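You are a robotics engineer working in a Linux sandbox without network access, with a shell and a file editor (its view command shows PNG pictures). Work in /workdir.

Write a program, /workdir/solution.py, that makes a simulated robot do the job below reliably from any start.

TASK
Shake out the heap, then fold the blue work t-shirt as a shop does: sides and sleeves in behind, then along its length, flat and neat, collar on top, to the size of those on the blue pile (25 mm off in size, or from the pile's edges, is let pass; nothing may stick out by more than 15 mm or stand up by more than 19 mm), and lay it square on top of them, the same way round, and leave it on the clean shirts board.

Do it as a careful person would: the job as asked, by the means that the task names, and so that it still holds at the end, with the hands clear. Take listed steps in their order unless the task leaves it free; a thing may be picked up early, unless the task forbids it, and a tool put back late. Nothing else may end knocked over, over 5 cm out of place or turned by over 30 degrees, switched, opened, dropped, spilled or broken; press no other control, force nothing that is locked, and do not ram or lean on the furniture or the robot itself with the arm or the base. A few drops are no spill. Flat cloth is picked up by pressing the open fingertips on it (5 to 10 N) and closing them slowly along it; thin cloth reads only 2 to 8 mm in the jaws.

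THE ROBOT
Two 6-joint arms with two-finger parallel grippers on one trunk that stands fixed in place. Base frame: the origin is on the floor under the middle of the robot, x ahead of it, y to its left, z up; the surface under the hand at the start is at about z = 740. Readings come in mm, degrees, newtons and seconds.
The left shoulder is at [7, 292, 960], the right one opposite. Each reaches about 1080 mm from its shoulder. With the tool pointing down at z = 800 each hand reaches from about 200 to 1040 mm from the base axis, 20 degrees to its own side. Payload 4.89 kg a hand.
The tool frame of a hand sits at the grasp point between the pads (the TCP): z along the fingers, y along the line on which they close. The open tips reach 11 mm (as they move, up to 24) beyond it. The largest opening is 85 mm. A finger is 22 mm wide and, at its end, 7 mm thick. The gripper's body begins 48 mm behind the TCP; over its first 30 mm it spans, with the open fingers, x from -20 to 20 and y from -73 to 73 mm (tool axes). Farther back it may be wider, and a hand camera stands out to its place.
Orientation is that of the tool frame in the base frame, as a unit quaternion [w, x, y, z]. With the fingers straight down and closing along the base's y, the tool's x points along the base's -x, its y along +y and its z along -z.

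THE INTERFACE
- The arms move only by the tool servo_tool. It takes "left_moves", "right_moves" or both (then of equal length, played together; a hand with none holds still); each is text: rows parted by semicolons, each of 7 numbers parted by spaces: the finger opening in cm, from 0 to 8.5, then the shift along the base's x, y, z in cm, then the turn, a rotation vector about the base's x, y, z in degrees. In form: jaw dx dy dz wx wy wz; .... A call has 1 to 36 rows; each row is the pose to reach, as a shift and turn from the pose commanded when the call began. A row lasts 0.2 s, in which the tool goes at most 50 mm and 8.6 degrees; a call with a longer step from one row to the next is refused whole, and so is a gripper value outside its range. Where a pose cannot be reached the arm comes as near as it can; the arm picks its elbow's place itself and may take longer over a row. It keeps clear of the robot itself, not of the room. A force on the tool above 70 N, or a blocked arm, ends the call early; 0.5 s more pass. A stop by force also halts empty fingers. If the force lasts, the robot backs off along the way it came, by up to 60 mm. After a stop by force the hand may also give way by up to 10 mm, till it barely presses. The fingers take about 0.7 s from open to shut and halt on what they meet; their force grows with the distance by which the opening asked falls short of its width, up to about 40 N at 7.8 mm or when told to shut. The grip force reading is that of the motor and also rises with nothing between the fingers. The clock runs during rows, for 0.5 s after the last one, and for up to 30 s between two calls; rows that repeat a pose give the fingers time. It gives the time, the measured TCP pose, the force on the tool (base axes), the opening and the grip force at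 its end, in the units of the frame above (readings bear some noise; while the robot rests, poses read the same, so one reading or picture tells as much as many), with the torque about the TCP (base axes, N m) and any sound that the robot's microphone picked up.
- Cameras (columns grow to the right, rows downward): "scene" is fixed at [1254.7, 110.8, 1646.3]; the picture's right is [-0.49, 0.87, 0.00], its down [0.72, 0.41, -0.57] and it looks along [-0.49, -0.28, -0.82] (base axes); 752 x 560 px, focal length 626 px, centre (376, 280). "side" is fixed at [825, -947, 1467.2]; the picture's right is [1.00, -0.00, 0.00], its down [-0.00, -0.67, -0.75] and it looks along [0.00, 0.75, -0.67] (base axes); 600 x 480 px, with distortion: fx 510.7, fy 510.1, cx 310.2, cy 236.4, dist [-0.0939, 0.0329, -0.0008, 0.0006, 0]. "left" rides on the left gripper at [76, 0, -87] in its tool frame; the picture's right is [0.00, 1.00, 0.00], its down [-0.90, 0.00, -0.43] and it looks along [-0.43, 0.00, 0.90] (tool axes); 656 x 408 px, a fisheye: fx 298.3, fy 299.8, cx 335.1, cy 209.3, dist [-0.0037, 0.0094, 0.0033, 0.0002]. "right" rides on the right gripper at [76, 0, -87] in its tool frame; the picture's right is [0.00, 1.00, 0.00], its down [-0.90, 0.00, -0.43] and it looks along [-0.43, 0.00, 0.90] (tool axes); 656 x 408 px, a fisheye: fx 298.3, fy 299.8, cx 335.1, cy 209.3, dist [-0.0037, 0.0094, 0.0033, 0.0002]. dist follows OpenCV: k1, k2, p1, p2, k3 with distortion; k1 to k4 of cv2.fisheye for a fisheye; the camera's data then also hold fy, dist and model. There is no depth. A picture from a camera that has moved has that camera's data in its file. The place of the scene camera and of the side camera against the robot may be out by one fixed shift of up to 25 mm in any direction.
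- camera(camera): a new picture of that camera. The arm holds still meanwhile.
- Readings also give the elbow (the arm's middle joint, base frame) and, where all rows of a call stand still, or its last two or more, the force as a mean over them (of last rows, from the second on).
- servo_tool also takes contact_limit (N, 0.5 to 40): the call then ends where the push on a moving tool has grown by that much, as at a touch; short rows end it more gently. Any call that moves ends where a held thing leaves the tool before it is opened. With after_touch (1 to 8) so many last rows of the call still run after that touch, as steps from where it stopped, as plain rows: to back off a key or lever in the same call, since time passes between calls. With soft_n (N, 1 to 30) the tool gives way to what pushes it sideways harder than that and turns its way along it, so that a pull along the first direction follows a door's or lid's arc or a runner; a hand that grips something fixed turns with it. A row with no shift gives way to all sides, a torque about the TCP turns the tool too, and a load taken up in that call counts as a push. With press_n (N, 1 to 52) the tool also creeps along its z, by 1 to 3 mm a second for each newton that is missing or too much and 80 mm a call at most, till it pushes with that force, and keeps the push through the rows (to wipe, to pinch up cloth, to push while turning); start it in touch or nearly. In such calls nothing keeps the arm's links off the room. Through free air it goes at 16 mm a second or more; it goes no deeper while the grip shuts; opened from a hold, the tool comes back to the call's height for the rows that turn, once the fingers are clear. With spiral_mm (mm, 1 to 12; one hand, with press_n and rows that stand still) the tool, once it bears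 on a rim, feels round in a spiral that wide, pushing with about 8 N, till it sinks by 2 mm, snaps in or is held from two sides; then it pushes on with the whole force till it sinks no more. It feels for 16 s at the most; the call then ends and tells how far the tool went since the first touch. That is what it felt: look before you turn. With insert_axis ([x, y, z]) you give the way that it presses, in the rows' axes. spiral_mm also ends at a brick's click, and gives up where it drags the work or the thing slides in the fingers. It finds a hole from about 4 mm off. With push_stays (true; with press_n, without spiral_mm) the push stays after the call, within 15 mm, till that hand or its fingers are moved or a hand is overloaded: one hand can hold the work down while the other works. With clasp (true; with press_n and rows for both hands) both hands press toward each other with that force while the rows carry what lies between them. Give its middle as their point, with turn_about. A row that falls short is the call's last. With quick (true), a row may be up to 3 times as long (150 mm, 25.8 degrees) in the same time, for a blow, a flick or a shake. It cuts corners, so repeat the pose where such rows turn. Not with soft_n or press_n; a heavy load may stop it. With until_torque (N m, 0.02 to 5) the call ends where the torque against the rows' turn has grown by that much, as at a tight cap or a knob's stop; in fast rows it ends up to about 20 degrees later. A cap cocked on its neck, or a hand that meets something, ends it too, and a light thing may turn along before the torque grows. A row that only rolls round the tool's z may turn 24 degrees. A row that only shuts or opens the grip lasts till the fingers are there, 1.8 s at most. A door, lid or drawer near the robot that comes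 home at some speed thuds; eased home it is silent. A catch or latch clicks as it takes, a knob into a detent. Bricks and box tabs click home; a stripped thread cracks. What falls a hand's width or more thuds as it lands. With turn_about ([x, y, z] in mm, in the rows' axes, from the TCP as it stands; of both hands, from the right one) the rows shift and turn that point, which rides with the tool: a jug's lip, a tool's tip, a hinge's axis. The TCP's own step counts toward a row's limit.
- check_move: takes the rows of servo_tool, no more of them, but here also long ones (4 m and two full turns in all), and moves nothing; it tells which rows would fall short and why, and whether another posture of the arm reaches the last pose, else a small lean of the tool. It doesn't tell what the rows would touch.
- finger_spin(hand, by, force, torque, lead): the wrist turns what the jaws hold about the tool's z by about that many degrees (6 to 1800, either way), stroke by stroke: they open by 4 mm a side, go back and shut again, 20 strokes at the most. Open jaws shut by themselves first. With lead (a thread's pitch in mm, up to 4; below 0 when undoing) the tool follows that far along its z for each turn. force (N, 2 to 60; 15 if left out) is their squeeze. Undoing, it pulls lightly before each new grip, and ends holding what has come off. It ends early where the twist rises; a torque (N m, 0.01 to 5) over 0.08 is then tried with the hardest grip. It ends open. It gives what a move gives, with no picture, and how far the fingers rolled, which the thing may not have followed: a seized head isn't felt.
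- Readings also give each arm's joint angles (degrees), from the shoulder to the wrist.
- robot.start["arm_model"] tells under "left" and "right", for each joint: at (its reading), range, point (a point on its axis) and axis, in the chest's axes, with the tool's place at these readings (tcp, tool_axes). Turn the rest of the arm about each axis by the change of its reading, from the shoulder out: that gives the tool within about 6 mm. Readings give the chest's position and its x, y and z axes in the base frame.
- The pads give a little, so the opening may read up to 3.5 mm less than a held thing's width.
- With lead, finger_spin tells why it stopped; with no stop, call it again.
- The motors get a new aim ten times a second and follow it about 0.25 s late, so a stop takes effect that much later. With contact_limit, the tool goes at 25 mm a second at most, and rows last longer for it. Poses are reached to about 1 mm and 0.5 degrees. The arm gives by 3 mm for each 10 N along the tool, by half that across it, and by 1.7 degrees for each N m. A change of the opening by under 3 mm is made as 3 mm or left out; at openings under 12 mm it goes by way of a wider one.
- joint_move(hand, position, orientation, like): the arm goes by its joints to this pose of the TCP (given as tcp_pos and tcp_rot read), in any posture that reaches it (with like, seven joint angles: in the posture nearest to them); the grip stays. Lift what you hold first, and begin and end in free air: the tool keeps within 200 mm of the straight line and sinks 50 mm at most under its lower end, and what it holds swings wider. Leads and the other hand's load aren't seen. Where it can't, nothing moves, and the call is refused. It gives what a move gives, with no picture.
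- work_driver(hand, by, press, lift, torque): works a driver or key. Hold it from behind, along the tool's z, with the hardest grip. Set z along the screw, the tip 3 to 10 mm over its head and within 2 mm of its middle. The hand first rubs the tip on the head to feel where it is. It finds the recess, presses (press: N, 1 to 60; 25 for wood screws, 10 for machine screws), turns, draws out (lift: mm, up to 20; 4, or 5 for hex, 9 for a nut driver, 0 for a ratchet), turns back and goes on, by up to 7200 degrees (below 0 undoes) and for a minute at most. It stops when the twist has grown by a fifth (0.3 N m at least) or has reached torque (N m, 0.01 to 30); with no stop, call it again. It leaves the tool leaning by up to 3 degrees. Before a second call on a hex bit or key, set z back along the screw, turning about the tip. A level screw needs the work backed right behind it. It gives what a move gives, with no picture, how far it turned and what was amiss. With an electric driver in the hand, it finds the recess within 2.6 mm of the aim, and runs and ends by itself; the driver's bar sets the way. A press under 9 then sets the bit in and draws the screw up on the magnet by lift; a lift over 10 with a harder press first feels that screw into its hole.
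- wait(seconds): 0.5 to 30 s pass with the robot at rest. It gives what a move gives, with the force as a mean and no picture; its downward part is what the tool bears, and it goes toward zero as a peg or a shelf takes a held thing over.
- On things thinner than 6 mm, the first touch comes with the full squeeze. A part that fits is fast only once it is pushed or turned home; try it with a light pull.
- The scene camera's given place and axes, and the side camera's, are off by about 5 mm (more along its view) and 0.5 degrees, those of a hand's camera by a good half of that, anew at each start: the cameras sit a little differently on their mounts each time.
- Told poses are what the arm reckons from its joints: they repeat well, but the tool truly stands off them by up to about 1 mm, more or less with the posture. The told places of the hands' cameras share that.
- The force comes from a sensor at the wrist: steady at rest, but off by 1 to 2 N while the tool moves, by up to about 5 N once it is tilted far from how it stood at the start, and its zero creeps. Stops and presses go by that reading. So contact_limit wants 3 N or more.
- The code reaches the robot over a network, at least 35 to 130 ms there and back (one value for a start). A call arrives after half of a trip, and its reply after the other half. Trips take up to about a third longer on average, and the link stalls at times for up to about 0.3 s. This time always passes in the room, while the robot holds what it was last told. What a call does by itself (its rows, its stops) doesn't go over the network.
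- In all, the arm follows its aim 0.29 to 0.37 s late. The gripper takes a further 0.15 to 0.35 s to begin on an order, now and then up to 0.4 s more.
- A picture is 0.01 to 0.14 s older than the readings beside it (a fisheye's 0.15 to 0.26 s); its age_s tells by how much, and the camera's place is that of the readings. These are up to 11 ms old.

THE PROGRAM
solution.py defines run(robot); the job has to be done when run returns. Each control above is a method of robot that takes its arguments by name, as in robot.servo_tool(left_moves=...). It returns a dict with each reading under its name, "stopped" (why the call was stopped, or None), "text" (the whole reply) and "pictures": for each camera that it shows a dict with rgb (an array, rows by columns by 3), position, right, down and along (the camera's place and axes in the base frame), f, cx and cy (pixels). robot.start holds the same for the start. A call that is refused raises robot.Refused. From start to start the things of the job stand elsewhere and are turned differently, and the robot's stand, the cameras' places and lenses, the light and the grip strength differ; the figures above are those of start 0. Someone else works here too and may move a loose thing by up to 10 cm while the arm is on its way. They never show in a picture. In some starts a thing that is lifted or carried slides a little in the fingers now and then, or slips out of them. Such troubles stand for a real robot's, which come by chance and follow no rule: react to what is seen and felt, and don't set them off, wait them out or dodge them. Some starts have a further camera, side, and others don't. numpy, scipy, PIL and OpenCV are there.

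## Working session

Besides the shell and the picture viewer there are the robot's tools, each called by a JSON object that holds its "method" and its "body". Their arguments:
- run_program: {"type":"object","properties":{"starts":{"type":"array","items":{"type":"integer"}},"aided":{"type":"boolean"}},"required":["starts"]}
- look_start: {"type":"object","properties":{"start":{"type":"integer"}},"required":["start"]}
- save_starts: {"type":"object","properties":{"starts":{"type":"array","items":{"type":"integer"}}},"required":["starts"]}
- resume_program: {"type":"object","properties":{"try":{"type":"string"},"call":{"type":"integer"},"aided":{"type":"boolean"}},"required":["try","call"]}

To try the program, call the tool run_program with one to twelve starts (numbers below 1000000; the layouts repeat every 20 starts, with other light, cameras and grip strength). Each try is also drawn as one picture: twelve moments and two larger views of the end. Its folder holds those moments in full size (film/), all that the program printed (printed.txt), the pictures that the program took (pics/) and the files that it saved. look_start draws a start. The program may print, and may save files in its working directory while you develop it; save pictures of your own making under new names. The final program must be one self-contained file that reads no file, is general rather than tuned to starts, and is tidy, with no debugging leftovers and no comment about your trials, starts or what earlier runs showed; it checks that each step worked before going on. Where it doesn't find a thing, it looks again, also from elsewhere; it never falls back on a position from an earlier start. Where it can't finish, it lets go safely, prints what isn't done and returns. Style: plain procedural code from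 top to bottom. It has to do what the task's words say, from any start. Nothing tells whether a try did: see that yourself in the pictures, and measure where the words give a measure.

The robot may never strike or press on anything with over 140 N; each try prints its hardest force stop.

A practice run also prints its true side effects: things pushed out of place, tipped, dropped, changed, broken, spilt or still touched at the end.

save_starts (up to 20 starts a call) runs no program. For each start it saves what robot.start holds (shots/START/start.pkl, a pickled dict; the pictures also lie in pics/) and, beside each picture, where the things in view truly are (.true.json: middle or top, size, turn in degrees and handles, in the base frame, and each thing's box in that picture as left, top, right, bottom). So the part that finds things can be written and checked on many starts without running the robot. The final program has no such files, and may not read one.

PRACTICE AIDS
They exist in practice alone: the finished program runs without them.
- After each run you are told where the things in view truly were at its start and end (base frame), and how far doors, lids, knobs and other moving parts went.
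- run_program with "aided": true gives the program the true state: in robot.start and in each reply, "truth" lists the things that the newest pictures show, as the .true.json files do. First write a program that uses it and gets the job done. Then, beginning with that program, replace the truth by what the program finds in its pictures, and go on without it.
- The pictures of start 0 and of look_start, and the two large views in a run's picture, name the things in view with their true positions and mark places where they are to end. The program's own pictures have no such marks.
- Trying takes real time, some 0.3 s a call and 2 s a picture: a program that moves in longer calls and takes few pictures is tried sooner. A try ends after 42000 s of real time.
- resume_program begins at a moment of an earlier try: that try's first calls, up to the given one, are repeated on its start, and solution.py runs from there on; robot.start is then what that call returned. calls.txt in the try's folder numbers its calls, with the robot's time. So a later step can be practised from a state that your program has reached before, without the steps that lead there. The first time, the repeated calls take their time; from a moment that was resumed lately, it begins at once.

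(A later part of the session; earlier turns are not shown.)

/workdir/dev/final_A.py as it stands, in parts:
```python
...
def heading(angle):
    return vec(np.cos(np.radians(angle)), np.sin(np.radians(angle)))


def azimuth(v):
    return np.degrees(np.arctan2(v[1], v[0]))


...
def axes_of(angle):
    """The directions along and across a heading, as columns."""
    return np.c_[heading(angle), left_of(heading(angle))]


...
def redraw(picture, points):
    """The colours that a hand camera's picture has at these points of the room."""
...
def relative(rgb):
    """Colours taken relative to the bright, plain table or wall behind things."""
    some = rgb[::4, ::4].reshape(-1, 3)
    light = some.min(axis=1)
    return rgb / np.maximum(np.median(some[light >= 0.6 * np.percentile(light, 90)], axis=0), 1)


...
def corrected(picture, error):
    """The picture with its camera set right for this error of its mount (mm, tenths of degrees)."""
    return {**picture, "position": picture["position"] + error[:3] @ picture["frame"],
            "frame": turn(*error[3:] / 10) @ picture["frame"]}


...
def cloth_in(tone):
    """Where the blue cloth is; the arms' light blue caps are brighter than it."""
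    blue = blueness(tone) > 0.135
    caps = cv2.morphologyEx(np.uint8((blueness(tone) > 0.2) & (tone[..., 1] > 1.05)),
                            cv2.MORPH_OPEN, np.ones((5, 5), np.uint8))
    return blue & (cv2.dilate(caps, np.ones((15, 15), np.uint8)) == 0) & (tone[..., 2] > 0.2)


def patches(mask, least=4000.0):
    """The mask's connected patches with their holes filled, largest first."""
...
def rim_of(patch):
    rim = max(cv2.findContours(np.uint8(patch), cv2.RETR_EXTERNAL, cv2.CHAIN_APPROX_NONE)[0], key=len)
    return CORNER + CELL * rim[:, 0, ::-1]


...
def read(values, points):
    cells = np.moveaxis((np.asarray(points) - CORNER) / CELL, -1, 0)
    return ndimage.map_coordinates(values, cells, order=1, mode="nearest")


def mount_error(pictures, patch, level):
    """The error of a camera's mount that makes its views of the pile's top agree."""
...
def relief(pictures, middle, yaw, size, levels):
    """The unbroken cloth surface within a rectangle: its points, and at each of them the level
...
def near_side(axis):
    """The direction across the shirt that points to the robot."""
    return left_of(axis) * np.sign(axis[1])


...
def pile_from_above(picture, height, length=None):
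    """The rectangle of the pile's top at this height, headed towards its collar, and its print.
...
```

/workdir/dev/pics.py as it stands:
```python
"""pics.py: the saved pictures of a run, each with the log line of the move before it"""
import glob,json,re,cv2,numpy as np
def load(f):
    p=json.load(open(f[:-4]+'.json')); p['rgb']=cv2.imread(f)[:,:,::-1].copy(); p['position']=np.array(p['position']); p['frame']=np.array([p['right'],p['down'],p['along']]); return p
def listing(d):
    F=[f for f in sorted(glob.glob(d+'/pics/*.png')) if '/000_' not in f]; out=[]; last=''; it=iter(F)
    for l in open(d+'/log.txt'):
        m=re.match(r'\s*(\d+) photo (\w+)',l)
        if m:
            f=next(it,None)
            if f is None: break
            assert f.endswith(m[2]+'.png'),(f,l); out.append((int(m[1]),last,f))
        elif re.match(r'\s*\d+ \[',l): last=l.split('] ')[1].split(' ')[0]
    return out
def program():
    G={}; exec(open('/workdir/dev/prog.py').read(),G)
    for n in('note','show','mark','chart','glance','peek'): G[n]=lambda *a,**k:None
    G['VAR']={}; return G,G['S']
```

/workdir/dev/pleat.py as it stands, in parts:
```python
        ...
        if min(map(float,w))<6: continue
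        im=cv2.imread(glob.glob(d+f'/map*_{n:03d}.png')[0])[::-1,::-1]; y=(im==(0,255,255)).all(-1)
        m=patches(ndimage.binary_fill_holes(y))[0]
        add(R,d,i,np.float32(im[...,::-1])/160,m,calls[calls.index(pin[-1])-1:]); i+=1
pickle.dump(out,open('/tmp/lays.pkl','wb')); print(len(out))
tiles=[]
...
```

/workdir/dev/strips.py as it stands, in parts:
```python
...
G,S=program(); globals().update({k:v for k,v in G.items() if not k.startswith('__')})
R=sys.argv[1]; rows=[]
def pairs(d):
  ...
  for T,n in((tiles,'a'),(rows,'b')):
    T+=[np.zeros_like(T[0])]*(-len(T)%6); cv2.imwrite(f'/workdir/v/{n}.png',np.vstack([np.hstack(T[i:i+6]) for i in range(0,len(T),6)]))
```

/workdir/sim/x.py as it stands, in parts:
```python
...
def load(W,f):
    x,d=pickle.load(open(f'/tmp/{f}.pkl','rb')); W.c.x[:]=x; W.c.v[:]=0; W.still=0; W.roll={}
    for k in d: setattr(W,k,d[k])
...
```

View /workdir/v/a.png

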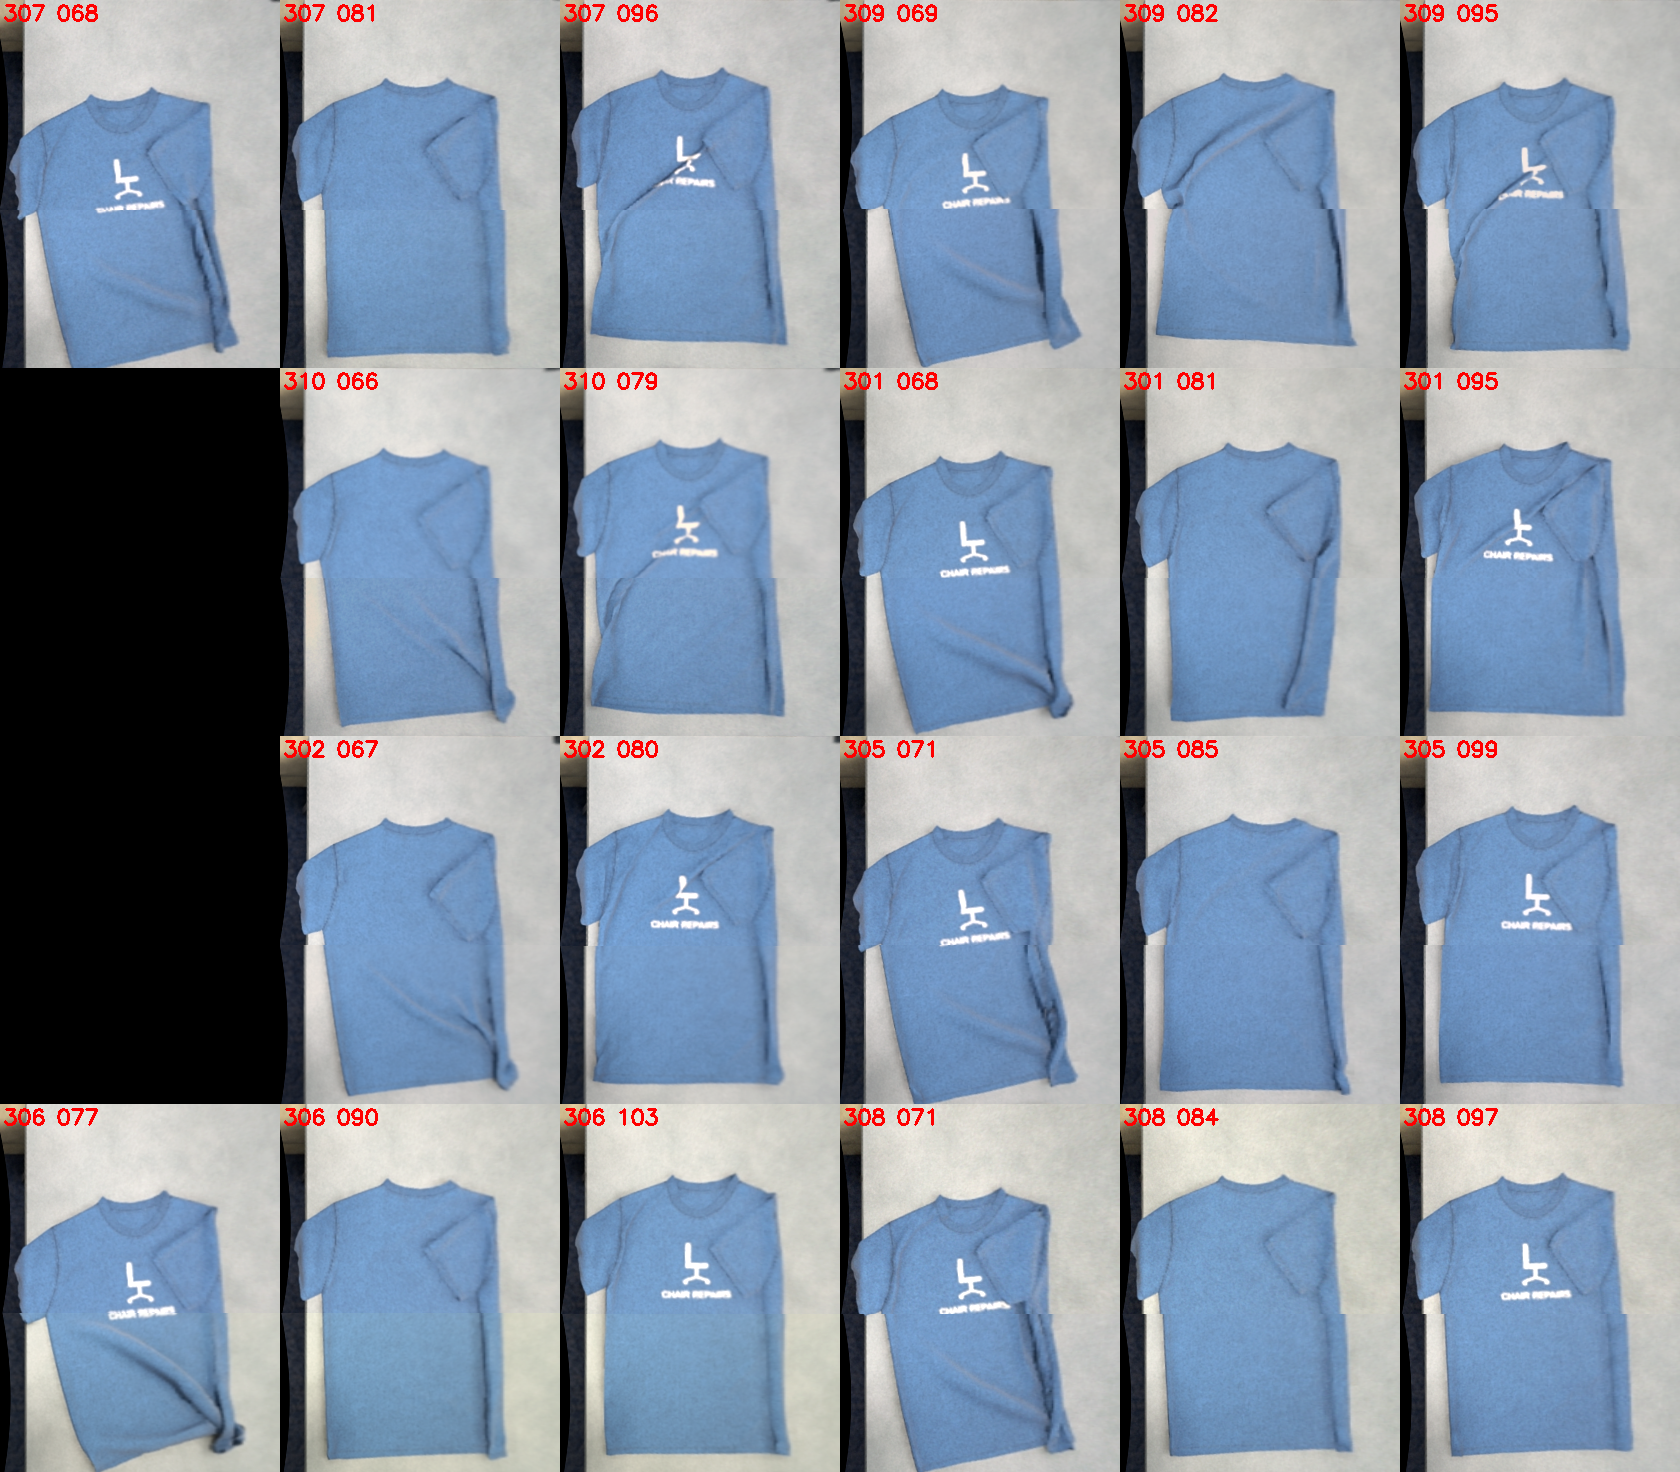

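```bash
cd /workdir; sed -i 's/^R=sys.argv\[1\]; rows=\[\]/R=sys.argv[-1]; rows=[]/' dev/strips.py; python3 dev/pleat.py
```

```text
Traceback (most recent call last):
  File "/workdir/dev/pleat.py", line 24, in <module>
    m=patches(ndimage.binary_fill_holes(y))[0]
      ~~~~~~~~~~~~~~~~~~~~~~~~~~~~~~~~~~~~~^^^
IndexError: list index out of range
```

```bash
cd /workdir; sed -i 's/y=(im==(0,255,255)).all(-1)/y=(im==(0,255,255)).all(-1); y=y|((im==(0,0,255)).all(-1)\&(np.float32(ndimage.uniform_filter(np.float32(cloth_in(np.float32(im[...,::-1])\/160)),9))>.12)); y=y|cloth_in(np.float32(im[...,::-1])\/160)\&(GRID[...,0]>610)\&(GRID[...,1]>-130)/' dev/pleat.py; python3 dev/pleat.py
```

```text
68
```

View /workdir/v/a.png

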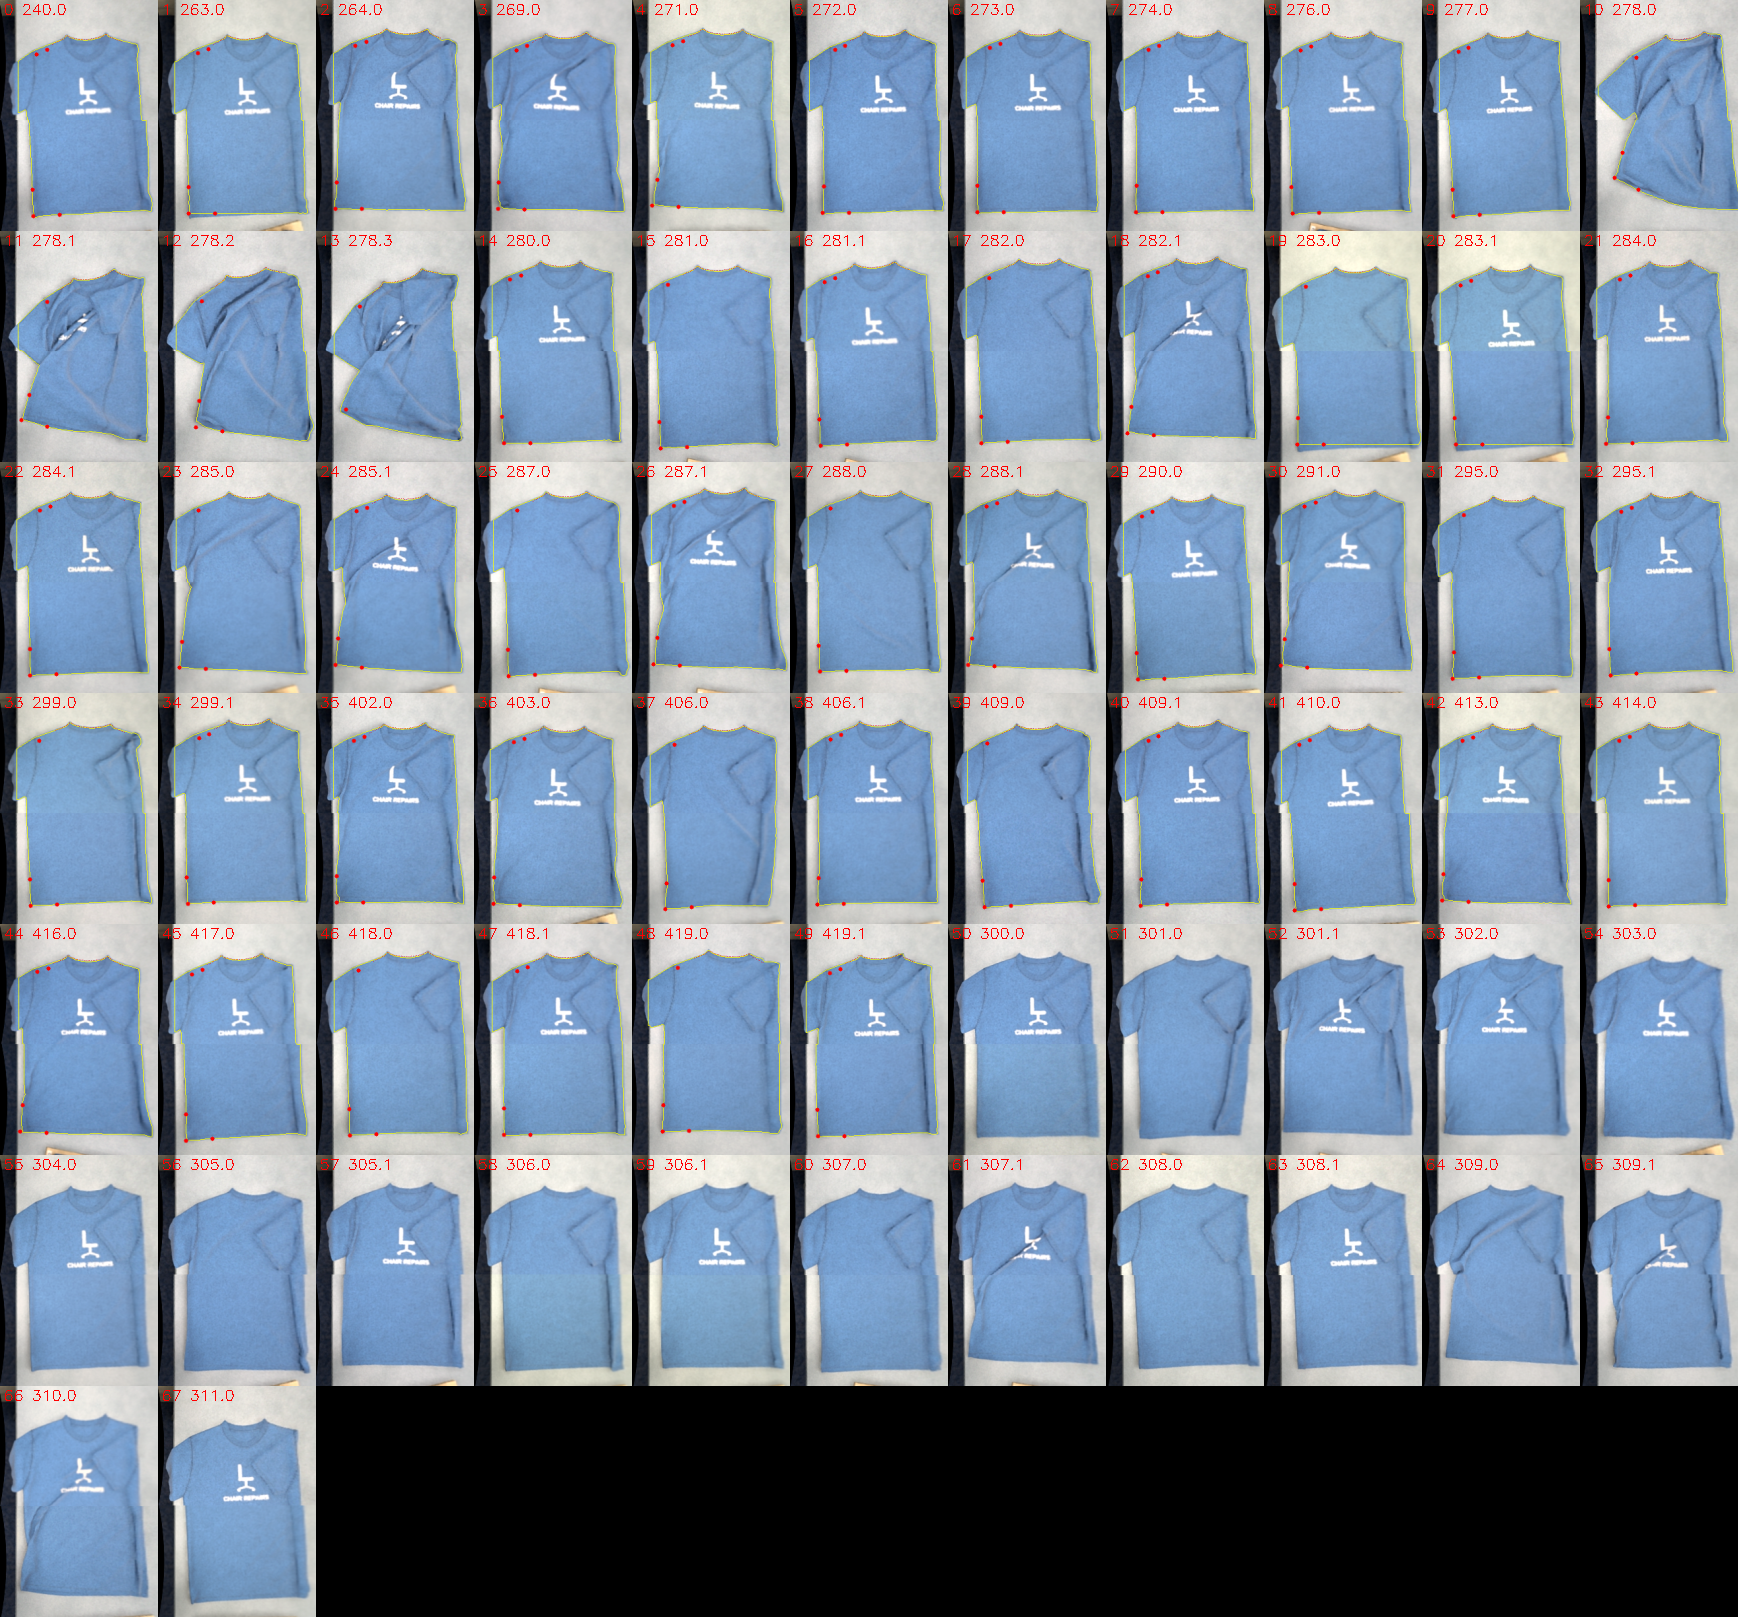

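```bash
cd /workdir; cat > /tmp/t.py <<'E'
import sys,pickle; sys.path.insert(0,'dev')
from strips import *
L=pickle.load(open('/tmp/lays.pkl','rb'))
for k,o in enumerate(L):
    c,h=o['collar'],o['corner']
    if not h or o['start']=='278': continue
    side=near_side(c.axis); v=h.place-c.middle; rim=rim_of(o['patch'])
    dn=(rim-c.middle)@c.axis; ac=(rim-c.middle)@side
    prof=[ac[(abs(dn-q)<4)&(ac>0)].max() for q in (370,450,530,610)]
    s=f"{k:2d} {o['start']}.{o['i']} {'F' if o['front'] else 'b'} down {v@c.axis:.0f} across {v@side:.0f} prof {np.round(prof).astype(int).tolist()} ax {azimuth(c.axis):.0f} hem {azimuth(h.hem):.0f} side {azimuth(h.side):.0f} cx {h.place[0]:.0f}"
    if o['lay']:
        g=lambda l:[(json.loads(a),json.loads(b),float(w),int(f)) for a,b,w,f in re.findall(r'[lr]:(\S+) F(\S+) w(\S+) g(\d+)',l)]
        p=g(o['lay'][0]); sh=g([l for l in o['lay'] if 'shake' in l][-1]); e=g([l for l in o['lay'] if 'lay_down>move' in l][-1])
        s+=f" | pinch {np.hypot(p[0][0][0]-p[1][0][0],p[0][0][1]-p[1][0][1]):.0f} span {sh[0][0][1]-sh[1][0][1]} {e[0][0][1]-e[1][0][1]} Fy {sh[0][1][1]} {sh[1][1][1]} w {sh[0][2]} {sh[1][2]}>{e[0][2]} {e[1][2]} g {sh[0][3]} {sh[1][3]}"
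    print(s.replace(', ',','))
E
python3 /tmp/t.py
```

```text
 0 240.0 F down 674 across 229 prof [232,230,229,230] ax -88 hem 3 side 93 cx 656 | pinch 583 span 596 596 Fy -0.8 0.4 w 4.4 3.2>4.4 2.9 g 21 22
 1 263.0 F down 671 across 252 prof [245,246,247,248] ax -87 hem 0 side 90 cx 646 | pinch 578 span 592 593 Fy -0.8 0.9 w 4.0 4.0>4.0 4.0 g 5 11
 2 264.0 F down 683 across 252 prof [246,247,247,248] ax -91 hem -0 side 87 cx 602 | pinch 590 span 605 606 Fy -0.4 0.2 w 1.9 2.4>1.9 2.4 g 44 11
 3 269.0 F down 654 across 277 prof [258,258,270,273] ax -88 hem -1 side 89 cx 619 | pinch 579 span 597 596 Fy -1.3 0.0 w 2.3 2.3>2.3 2.3 g 5 5
 4 271.0 F down 670 across 253 prof [235,235,228,241] ax -91 hem -3 side 79 cx 605 | pinch 590 span 604 604 Fy -0.1 0.4 w 4.4 2.8>4.4 2.8 g 22 6
 5 272.0 F down 676 across 256 prof [244,247,247,252] ax -88 hem 0 side 88 cx 654 | pinch 586 span 600 600 Fy -1.2 1.0 w 3.5 4.0>3.2 4.0 g 36 9
 6 273.0 F down 681 across 251 prof [244,246,248,250] ax -89 hem 1 side 90 cx 640 | pinch 589 span 603 603 Fy -0.6 0.6 w 3.1 4.8>3.1 4.4 g 37 7
 7 274.0 F down 673 across 258 prof [246,248,250,255] ax -88 hem 0 side 88 cx 641 | pinch 584 span 597 599 Fy -0.4 0.5 w 3.6 4.0>3.6 4.0 g 8 7
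 8 276.0 F down 676 across 238 prof [239,239,238,237] ax -89 hem 1 side 92 cx 636 | pinch 588 span 601 602 Fy -0.4 0.1 w 4.5 3.6>4.5 3.3 g 13 12
 9 277.0 F down 684 across 234 prof [238,236,234,235] ax -88 hem 3 side 93 cx 649 | pinch 591 span 605 605 Fy -0.6 1.2 w 4.0 4.0>4.0 4.0 g 8 8
14 280.0 F down 686 across 208 prof [228,225,222,216] ax -91 hem 0 side 95 cx 642 | pinch 592 span 606 606 Fy -0.1 0.6 w 3.8 3.5>3.8 3.5 g 26 5
15 281.0 b down 685 across 223 prof [232,231,227,225] ax -89 hem 3 side 92 cx 638 | pinch 571 span 586 586 Fy -0.3 0.8 w 4.5 3.2>4.5 3.2 g 4 25
16 281.1 F down 680 across 234 prof [235,234,235,234] ax -87 hem 4 side 93 cx 645 | pinch 593 span 608 608 Fy -0.5 1.2 w 1.9 4.8>1.9 4.8 g 24 3
17 282.0 b down 688 across 229 prof [236,234,230,229] ax -89 hem 3 side 92 cx 657 | pinch 595 span 608 609 Fy -1.3 0.9 w 3.8 3.5>3.8 3.5 g 6 9
18 282.1 F down 646 across 290 prof [252,248,269,282] ax -88 hem -5 side 82 cx 611 | pinch 604 span 618 618 Fy -0.9 1.2 w 3.8 2.1>3.8 2.4 g 5 31
19 283.0 b down 670 across 228 prof [229,225,223,227] ax -89 hem 0 side 89 cx 657 | pinch 551 span 584 580 Fy -1.7 2.6 w 3.7 4.4>3.7 4.1 g 11 5
20 283.1 F down 671 across 227 prof [236,233,230,230] ax -88 hem 0 side 93 cx 657 | pinch 578 span 591 592 Fy -0.8 1.1 w 3.7 3.7>3.7 3.7 g 38 11
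21 284.0 F down 682 across 260 prof [243,246,245,252] ax -89 hem 3 side 86 cx 627 | pinch 590 span 603 605 Fy -1.3 0.6 w 3.1 4.3>3.1 4.3 g 7 10
22 284.1 F down 685 across 234 prof [236,236,235,233] ax -89 hem 2 side 90 cx 643 | pinch 584 span 600 599 Fy -1.5 0.1 w 4.1 4.3>4.1 4.3 g 35 5
23 285.0 b down 661 across 260 prof [222,239,246,255] ax -91 hem -3 side 83 cx 609 | pinch 583 span 598 598 Fy -0.4 0.8 w 4.1 2.9>4.1 2.9 g 5 4
24 285.1 F down 637 across 278 prof [242,251,269,276] ax -89 hem -5 side 84 cx 603 | pinch 575 span 590 590 Fy -0.1 0.2 w 3.6 2.9>3.6 2.9 g 10 4
25 287.0 b down 691 across 230 prof [236,234,233,231] ax -89 hem 3 side 92 cx 660 | pinch 585 span 600 598 Fy -1.3 1.2 w 3.6 3.9>3.6 3.9 g 10 6
26 287.1 F down 658 across 272 prof [246,234,255,265] ax -90 hem -4 side 83 cx 611 | pinch 609 span 624 623 Fy -1.2 1.5 w 2.5 2.0>2.5 2.0 g 14 36
27 288.0 b down 680 across 233 prof [238,236,236,234] ax -90 hem 2 side 92 cx 642 | pinch 588 span 604 603 Fy -0.6 1.0 w 4.4 4.0>4.0 4.0 g 8 4
28 288.1 F down 659 across 254 prof [235,235,236,248] ax -91 hem -4 side 82 cx 606 | pinch 597 span 611 611 Fy -0.2 1.3 w 4.0 2.8>4.0 2.8 g 27 4
29 290.0 F down 679 across 238 prof [239,238,237,238] ax -87 hem 3 side 93 cx 649 | pinch 582 span 595 595 Fy -0.6 0.7 w 4.1 4.1>4.1 4.1 g 14 9
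30 291.0 F down 659 across 278 prof [253,252,259,272] ax -90 hem -4 side 82 cx 593 | pinch 591 span 605 604 Fy -0.9 1.1 w 3.2 2.5>3.2 2.5 g 27 27
31 295.0 b down 683 across 244 prof [240,239,236,240] ax -89 hem 3 side 88 cx 645 | pinch 573 span 587 587 Fy -1.1 -0.8 w 4.3 4.0>4.3 4.0 g 5 7
32 295.1 F down 680 across 258 prof [251,252,255,256] ax -88 hem 4 side 92 cx 644 | pinch 597 span 610 611 Fy -1.2 0.5 w 2.2 3.6>2.2 3.6 g 31 9
33 299.0 b down 695 across 203 prof [228,221,213,208] ax -92 hem 3 side 92 cx 645 | pinch 589 span 603 603 Fy -0.4 0.6 w 4.4 4.4>4.0 4.4 g 4 6
34 299.1 F down 684 across 252 prof [248,251,251,251] ax -88 hem 3 side 92 cx 641 | pinch 603 span 616 618 Fy 0.1 1.0 w 3.6 4.0>3.6 3.6 g 7 6
35 402.0 F down 669 across 267 prof [254,255,264,265] ax -89 hem 0 side 90 cx 607 | pinch 592 span 606 606 Fy -0.9 0.3 w 2.9 2.9>2.9 2.4 g 5 30
36 403.0 F down 671 across 256 prof [247,248,257,258] ax -91 hem -3 side 89 cx 602 | pinch 570 span 585 585 Fy -0.8 0.9 w 3.6 2.0>3.6 2.0 g 5 35
37 406.0 b down 687 across 236 prof [232,231,228,229] ax -89 hem 5 side 86 cx 654 | pinch 582 span 596 593 Fy -2.2 0.8 w 3.2 3.2>3.2 3.2 g 29 29
38 406.1 F down 682 across 263 prof [246,247,249,257] ax -88 hem 3 side 87 cx 632 | pinch 597 span 611 607 Fy -1.6 1.3 w 3.5 3.8>3.5 3.8 g 10 4
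39 409.0 b down 683 across 216 prof [231,230,225,220] ax -88 hem 3 side 94 cx 668 | pinch 581 span 593 594 Fy -0.6 0.9 w 4.1 2.4>4.1 2.4 g 29 30
40 409.1 F down 681 across 257 prof [243,245,247,252] ax -87 hem 3 side 88 cx 659 | pinch 600 span 614 615 Fy -0.9 1.6 w 3.6 2.4>3.6 2.4 g 30 30
41 410.0 F down 691 across 227 prof [231,231,229,227] ax -88 hem 3 side 92 cx 647 | pinch 589 span 602 603 Fy -0.5 1.1 w 4.4 4.0>4.4 4.0 g 10 12
42 413.0 F down 663 across 265 prof [254,258,258,263] ax -90 hem -3 side 87 cx 605 | pinch 581 span 595 595 Fy -0.3 -0.2 w 3.1 2.3>3.1 2.3 g 5 20
43 414.0 F down 686 across 242 prof [239,240,239,240] ax -89 hem 2 side 90 cx 638 | pinch 591 span 606 605 Fy -0.5 -0.2 w 4.0 4.0>4.0 4.0 g 8 8
44 416.0 F down 667 across 243 prof [235,233,231,239] ax -91 hem -3 side 84 cx 605 | pinch 580 span 593 594 Fy -0.5 0.4 w 4.3 2.5>4.3 2.5 g 8 6
45 417.0 F down 690 across 239 prof [233,233,232,233] ax -87 hem 4 side 90 cx 635 | pinch 595 span 610 609 Fy -0.3 1.0 w 3.2 3.2>3.2 2.8 g 2 20
46 418.0 b down 686 across 237 prof [239,238,237,236] ax -89 hem 3 side 92 cx 656 | pinch 597 span 610 611 Fy -0.8 0.7 w 4.0 4.0>4.0 4.0 g 9 33
47 418.1 F down 683 across 248 prof [244,245,249,248] ax -89 hem 2 side 92 cx 644 | pinch 603 span 615 615 Fy -1.2 0.9 w 2.5 3.2>2.5 3.2 g 4 33
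48 419.0 b down 693 across 205 prof [225,220,214,209] ax -94 hem 2 side 88 cx 645 | pinch 594 span 608 609 Fy -0.1 0.9 w 3.5 3.5>3.5 3.5 g 22 21
49 419.1 F down 677 across 253 prof [252,254,254,254] ax -88 hem 0 side 92 cx 635 | pinch 600 span 616 612 Fy -1.4 1.4 w 2.3 3.1>2.3 3.1 g 22 22
50 300.0 F down 682 across 250 prof [240,242,246,248] ax -89 hem 0 side 90 cx 640
51 301.0 b down 686 across 235 prof [234,233,231,230] ax -89 hem 5 side 90 cx 659
52 301.1 F down 656 across 267 prof [259,263,265,269] ax -89 hem -2 side 90 cx 608
53 302.0 F down 678 across 249 prof [254,253,250,250] ax -90 hem -1 side 90 cx 620
54 303.0 F down 672 across 257 prof [254,254,256,256] ax -90 hem -1 side 88 cx 621
55 304.0 F down 679 across 252 prof [247,248,249,250] ax -88 hem 2 side 91 cx 648
56 305.0 b down 687 across 248 prof [243,241,239,241] ax -92 hem 2 side 84 cx 626
57 305.1 F down 676 across 271 prof [257,261,268,270] ax -89 hem 0 side 90 cx 628
58 306.0 b down 691 across 226 prof [237,234,231,228] ax -90 hem 3 side 92 cx 650
59 306.1 F down 684 across 250 prof [244,247,248,249] ax -89 hem 0 side 90 cx 643
60 307.0 b down 680 across 228 prof [230,231,227,227] ax -89 hem 0 side 90 cx 650
61 307.1 F down 646 across 280 prof [247,242,257,270] ax -88 hem -5 side 80 cx 601
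62 308.0 b down 689 across 223 prof [231,230,227,224] ax -89 hem 4 side 93 cx 656
63 308.1 F down 682 across 234 prof [234,235,237,235] ax -87 hem 4 side 93 cx 660
64 309.0 b down 645 across 260 prof [224,232,241,255] ax -89 hem -3 side 82 cx 618
65 309.1 F down 648 across 254 prof [239,230,241,246] ax -86 hem -2 side 87 cx 657
66 310.0 F down 652 across 264 prof [240,234,240,254] ax -89 hem -7 side 80 cx 601
67 311.0 F down 677 across 226 prof [231,229,229,228] ax -88 hem 3 side 92 cx 652
```

```bash
cd /workdir; cat > /tmp/t.py <<'E'
import re,glob,json,numpy as np
g=lambda l:[(json.loads(a),json.loads(b),float(w),int(f)) for a,b,w,f in re.findall(r'[lr]:(\S+) F(\S+) w(\S+) g(\d+)',l)]
A=[];B=[]
for d in sorted(glob.glob('runs/01[4567]_start*')):
    try: lines=open(d+'/log.txt').read().split('\n')
    except: continue
    T=hc=None
    for j,l in enumerate(lines):
        if '   T [' in l: T=np.array(json.loads(l.split()[1]))
        if 'hem corner' in l: hc=[float(x) for x in re.findall(r'-?\d+',l)]
        if 'spread_further>pinch>work_jaws' in l and min(x[2] for x in g(l))>6 and hc:
            p=np.array(g(l)[1][0][:2]); c=T[:2,:2][np.linalg.norm(T[:2,:2]-p,axis=1).argmin()]
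            h=np.radians(hc[4]); s=np.radians(hc[5]); M=np.array([[np.cos(h),np.cos(s)],[np.sin(h),np.sin(s)]]); q=np.linalg.solve(M,p-c)
            e=g(lines[j+1]); A.append((e[1][2],e[1][3],*q.round(),hc[5],g(l)[1][2],g(l)[1][1][2],d[-3:]))
        if 'take_fold_line>pinch ' in l:
            u=[x for x in lines[j:j+6] if 'under' in x]; B.append((g(l)[1][2],g(l)[1][3],u[0].split()[1] if u else None,d[-3:]))
for a in sorted(A): print(*a)
print(sorted(B))
E
python3 /tmp/t.py
```

```text
2.0 35 18.0 40.0 96.0 12.0 7.9 403
2.3 21 24.0 24.0 98.0 12.8 7.8 413
2.4 12 25.0 20.0 100.0 12.0 6.3 264
2.4 31 27.0 18.0 90.0 12.9 7.0 282
2.5 37 30.0 17.0 92.0 12.9 6.5 287
2.7 5 24.0 17.0 114.0 11.0 5.9 269
2.8 5 28.0 20.0 92.0 12.0 8.3 288
2.9 4 -2.0 26.0 83.0 11.5 6.0 285
2.9 4 25.0 32.0 100.0 11.5 8.0 285
2.9 6 26.0 22.0 98.0 11.5 5.4 416
2.9 30 30.0 18.0 98.0 10.8 5.4 402
3.1 22 23.0 20.0 88.0 13.7 5.5 419
3.2 6 25.0 22.0 100.0 11.3 8.7 271
3.2 20 27.0 18.0 98.0 12.0 6.7 417
3.2 24 23.0 38.0 108.0 12.0 7.3 281
3.2 29 24.0 35.0 105.0 12.2 7.5 406
3.2 32 25.0 20.0 92.0 10.4 5.6 418
3.5 3 -116.0 28.0 83.0 13.2 6.6 278
3.5 9 25.0 19.0 101.0 12.2 6.4 282
3.5 22 26.0 18.0 103.0 13.7 6.1 419
3.6 3 23.0 16.0 110.0 12.0 6.3 409
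3.6 8 22.0 19.0 88.0 11.2 7.2 295
3.6 11 25.0 23.0 92.0 11.7 5.9 276
3.7 11 27.0 41.0 88.0 13.3 6.5 283
3.8 6 14.0 20.0 95.0 11.5 7.2 280
3.8 7 27.0 18.0 93.0 11.9 5.9 282
3.9 6 24.0 26.0 105.0 13.2 6.0 287
4.0 2 26.0 21.0 94.0 13.7 8.1 291
4.0 6 25.0 22.0 99.0 12.3 5.8 274
4.0 6 26.0 17.0 92.0 12.8 6.6 299
4.0 7 25.0 44.0 102.0 11.5 7.6 295
4.0 7 26.0 22.0 100.0 12.0 7.1 277
4.0 8 26.0 21.0 99.0 12.1 7.6 414
4.0 9 25.0 17.0 99.0 11.5 7.1 272
4.0 10 25.0 15.0 93.0 11.1 6.9 410
4.0 10 26.0 31.0 97.0 13.2 6.8 263
4.0 13 26.0 19.0 97.0 11.1 7.7 410
4.0 33 26.0 18.0 104.0 11.2 7.8 418
4.1 5 -107.0 1.0 84.0 12.7 7.7 278
4.1 8 -159.0 17.0 73.0 12.7 6.1 278
4.1 8 25.0 26.0 99.0 12.8 8.1 290
4.3 4 -124.0 14.0 73.0 13.5 7.0 278
4.3 5 30.0 22.0 94.0 12.5 5.9 409
4.3 10 13.0 22.0 92.0 12.0 7.5 284
4.4 5 24.0 19.0 106.0 12.4 7.4 288
4.4 6 26.0 16.0 102.0 13.2 6.0 299
4.4 6 28.0 59.0 105.0 13.6 7.8 283
4.5 5 14.0 24.0 87.0 12.2 7.5 406
4.8 3 26.0 21.0 92.0 12.8 7.7 281
4.8 6 26.0 22.0 101.0 12.5 7.7 284
4.8 8 26.0 21.0 97.0 12.4 8.4 273
[(2.0, 22, '0.95', '240'), (2.7, 12, '0.02', '278'), (2.8, 27, '0.55', '253'), (3.2, 41, '0.17', '274'), (3.2, 42, '0.92', '255'), (3.4, 23, '0.02', '269'), (3.5, 28, '0.02', '406'), (3.5, 30, '0.01', '402'), (3.5, 31, '0.07', '282'), (3.5, 34, '0.1', '268'), (3.5, 36, '0.0', '272'), (3.5, 39, '0.54', '259'), (3.6, 20, '0.22', '413'), (3.6, 24, '0.08', '277'), (3.6, 29, '0.39', '246'), (3.6, 33, '0.0', '410'), (3.6, 35, '0.15', '403'), (3.6, 36, '0.25', '416'), (3.6, 44, '0.26', '264'), (3.7, 23, '0.23', '271'), (3.9, 22, '0.0', '419'), (4.0, 11, '0.07', '414'), (4.0, 11, '0.28', '263'), (4.0, 27, '0.12', '291'), (4.1, 7, '0.01', '417'), (4.1, 10, '0.02', '409'), (4.1, 12, '0.54', '283'), (4.3, 7, '0.0', '295'), (4.3, 7, '0.1', '284'), (4.3, 10, '0.35',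 '285'), (4.4, 6, '0.08', '288'), (4.4, 7, '0.0', '273'), (4.4, 7, '0.02', '290'), (4.4, 8, '0.0', '299'), (4.5, 6, '0.08', '280'), (4.5, 10, '0.3', '276'), (4.8, 3, '0.1', '281'), (4.8, 4, '0.79', '240'), (4.8, 5, '0.15', '284'), (4.8, 5, '0.85', '247'), (5.0, 4, '0.01', '418'), (5.3, 5, '0.11', '287'), (5.5, 3, '0.32', '242'), (5.9, 5, '0.73', '241'), (6.3, 10, '0.98', '241'), (6.4, 9, '0.88', '257'), (7.6, 4, '0.61', '256')]
```

```bash
cd /workdir; cat > dev/judge.py <<'E'
"""judge.py RUN: last overhead picture of each unaided try against the true pile, and the height map from its last close views"""
import sys; sys.path.insert(0,'/workdir/dev')
from pics import *
G,S=program(); globals().update({k:v for k,v in G.items() if not k.startswith('__')})
R=sys.argv[1]; exec(open(f'/workdir/dev/truth{R}.py').read()); tiles=[]; highs=[]
def chart(H): global HM; HM=H
G['chart']=chart
for k,(mid,own,neck,top,board,board0) in T.items():
    d=f'/workdir/runs/{R}_start{k}'; F=[load(f) for f in sorted(glob.glob(d+'/pics/*_right.png')) if '/000_' not in f]
    A0=axes_of(board0[2]+90); S.pile=SimpleNamespace(middle=np.array(board0[:2])-A0@(9,-4),yaw=board0[2]+91.5)
    pile=pile_from_above(F[1],35); err=mount_error([F[1],F[0],F[4],F[5]],pile.patch,40); F=[corrected(p,err) for p in F]
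    A=axes_of(top[2]+90); loc=lambda p:(np.array(p,float)[...,:2]-top[:2])@A
    along,across=np.meshgrid(np.arange(235,-236,-1.),np.arange(195,-196,-1.),indexing='ij')
    rgb=redraw(F[-1],np.dstack([top[:2]+np.dstack([along,across])@A.T,np.full(along.shape,800.)]))
    tone=relative(rgb); m=patches(cloth_in(tone)&(tone[...,2]>.55))[0]
    t=np.ascontiguousarray(np.uint8(np.clip(rgb[...,::-1]*200/np.percentile(rgb[m][:,2],90),0,255)))
    cv2.rectangle(t,(195-143,235-186),(195+143,235+186),(0,255,0),1)
    for q in list(loc(own))+[loc(neck)]: cv2.circle(t,(int(195-q[1]),int(235-q[0])),3,(255,255,255),-1)
    close=[p for p in F if 1050<p['position'][2]<1170][-4:]; c=np.mean([p['position'] for p in close],0); yaw=azimuth(close[0]['position']-close[3]['position'])
    S.pile.middle=c[:2]+131*heading(yaw); S.pile.yaw=yaw
    H=relief(close,S.pile.middle,yaw,(452,366),np.arange(35.,125,2))[1]+740
    base=np.median(relief(F[2:6],pile.middle,pile.yaw,(240,180),np.arange(0.,120,2))[1])+740 if 0 else 0
    print(k,'mid',loc(mid).round(),'neck',loc(neck).round(),'hem',loc(own)[:2,1].round(),'along',along[m].min(),along[m].max(),'across',across[m].min(),across[m].max(),'height',np.median(H),H.max(),'board',np.subtract(board,board0),'top/board',loc(board).round())
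    hi=cv2.applyColorMap(np.uint8(np.clip((np.nan_to_num(HM)-np.nanmedian(HM)+20)/45,0,1)*255),cv2.COLORMAP_TURBO); hi[np.isnan(HM)]=0; highs.append(hi[::-1,::-1])
    cv2.putText(t,str(k),(3,20),0,.7,(0,0,255),2); tiles.append(t)
for L,n,c in((tiles,'a',4),(highs,'b',6)):
    L+=[np.zeros_like(L[0])]*(-len(L)%c); cv2.imwrite(f'/workdir/v/{n}.png',np.vstack([np.hstack(L[i:i+c]) for i in range(0,len(L),c)]))
E
python3 dev/judge.py 021
```

```text
300 mid [-25.  -3.] neck [164. -13.] hem [ 28. -36.] along -196.0 184.0 across -144.0 144.0 height 815.0 823.0 board [-5  7  1] top/board [ 9. -4.]
301 mid [-7. -9.] neck [183.  -9.] hem [ 57. -81.] along -186.0 193.0 across -153.0 144.0 height 811.0 819.0 board [-2  3  1] top/board [ 9. -3.]
302 mid [-15.   5.] neck [172.   8.] hem [ 50. -68.] along -186.0 185.0 across -138.0 155.0 height 811.0 819.0 board [-3  2  0] top/board [ 8. -4.]
303 mid [-19.   4.] neck [167.  12.] hem [ 47. -67.] along -188.0 182.0 across -135.0 153.0 height 805.0 815.0 board [0 3 0] top/board [ 9. -4.]
304 mid [-23.   2.] neck [167.  -0.] hem [ 33. -36.] along -193.0 185.0 across -136.0 148.0 height 807.0 815.0 board [ 1 11  3] top/board [ 8. -4.]
305 mid [-11.   3.] neck [177.   5.] hem [ 46. -38.] along -187.0 192.0 across -138.0 150.0 height 811.0 821.0 board [-5  2  1] top/board [ 8. -3.]
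306 mid [-20.  -3.] neck [171.  -7.] hem [ 32. -44.] along -191.0 187.0 across -144.0 148.0 height 813.0 823.0 board [-1  3  0] top/board [10. -4.]
307 mid [-20. -13.] neck [175. -29.] hem [ 79. -64.] along -194.0 188.0 across -172.0 136.0 height 815.0 825.0 board [ 0 -1  1] top/board [ 8. -4.]
308 mid [-19.  -8.] neck [173. -26.] hem [ 27. -41.] along -189.0 194.0 across -156.0 138.0 height 813.0 827.0 board [-2  2  1] top/board [ 9. -3.]
309 mid [ -6. -13.] neck [188. -42.] hem [131. -76.] along -181.0 196.0 across -162.0 150.0 height 811.0 825.0 board [-1  7  1] top/board [ 8. -5.]
310 mid [-16.   2.] neck [186.  -1.] hem [106. -65.] along -192.0 201.0 across -153.0 157.0 height 815.0 827.0 board [-4  4  0] top/board [ 9. -4.]
311 mid [-17.   2.] neck [173.  -8.] hem [ 34. -36.] along -189.0 188.0 across -143.0 155.0 height 809.0 821.0 board [-6  7  0] top/board [ 8. -4.]
```

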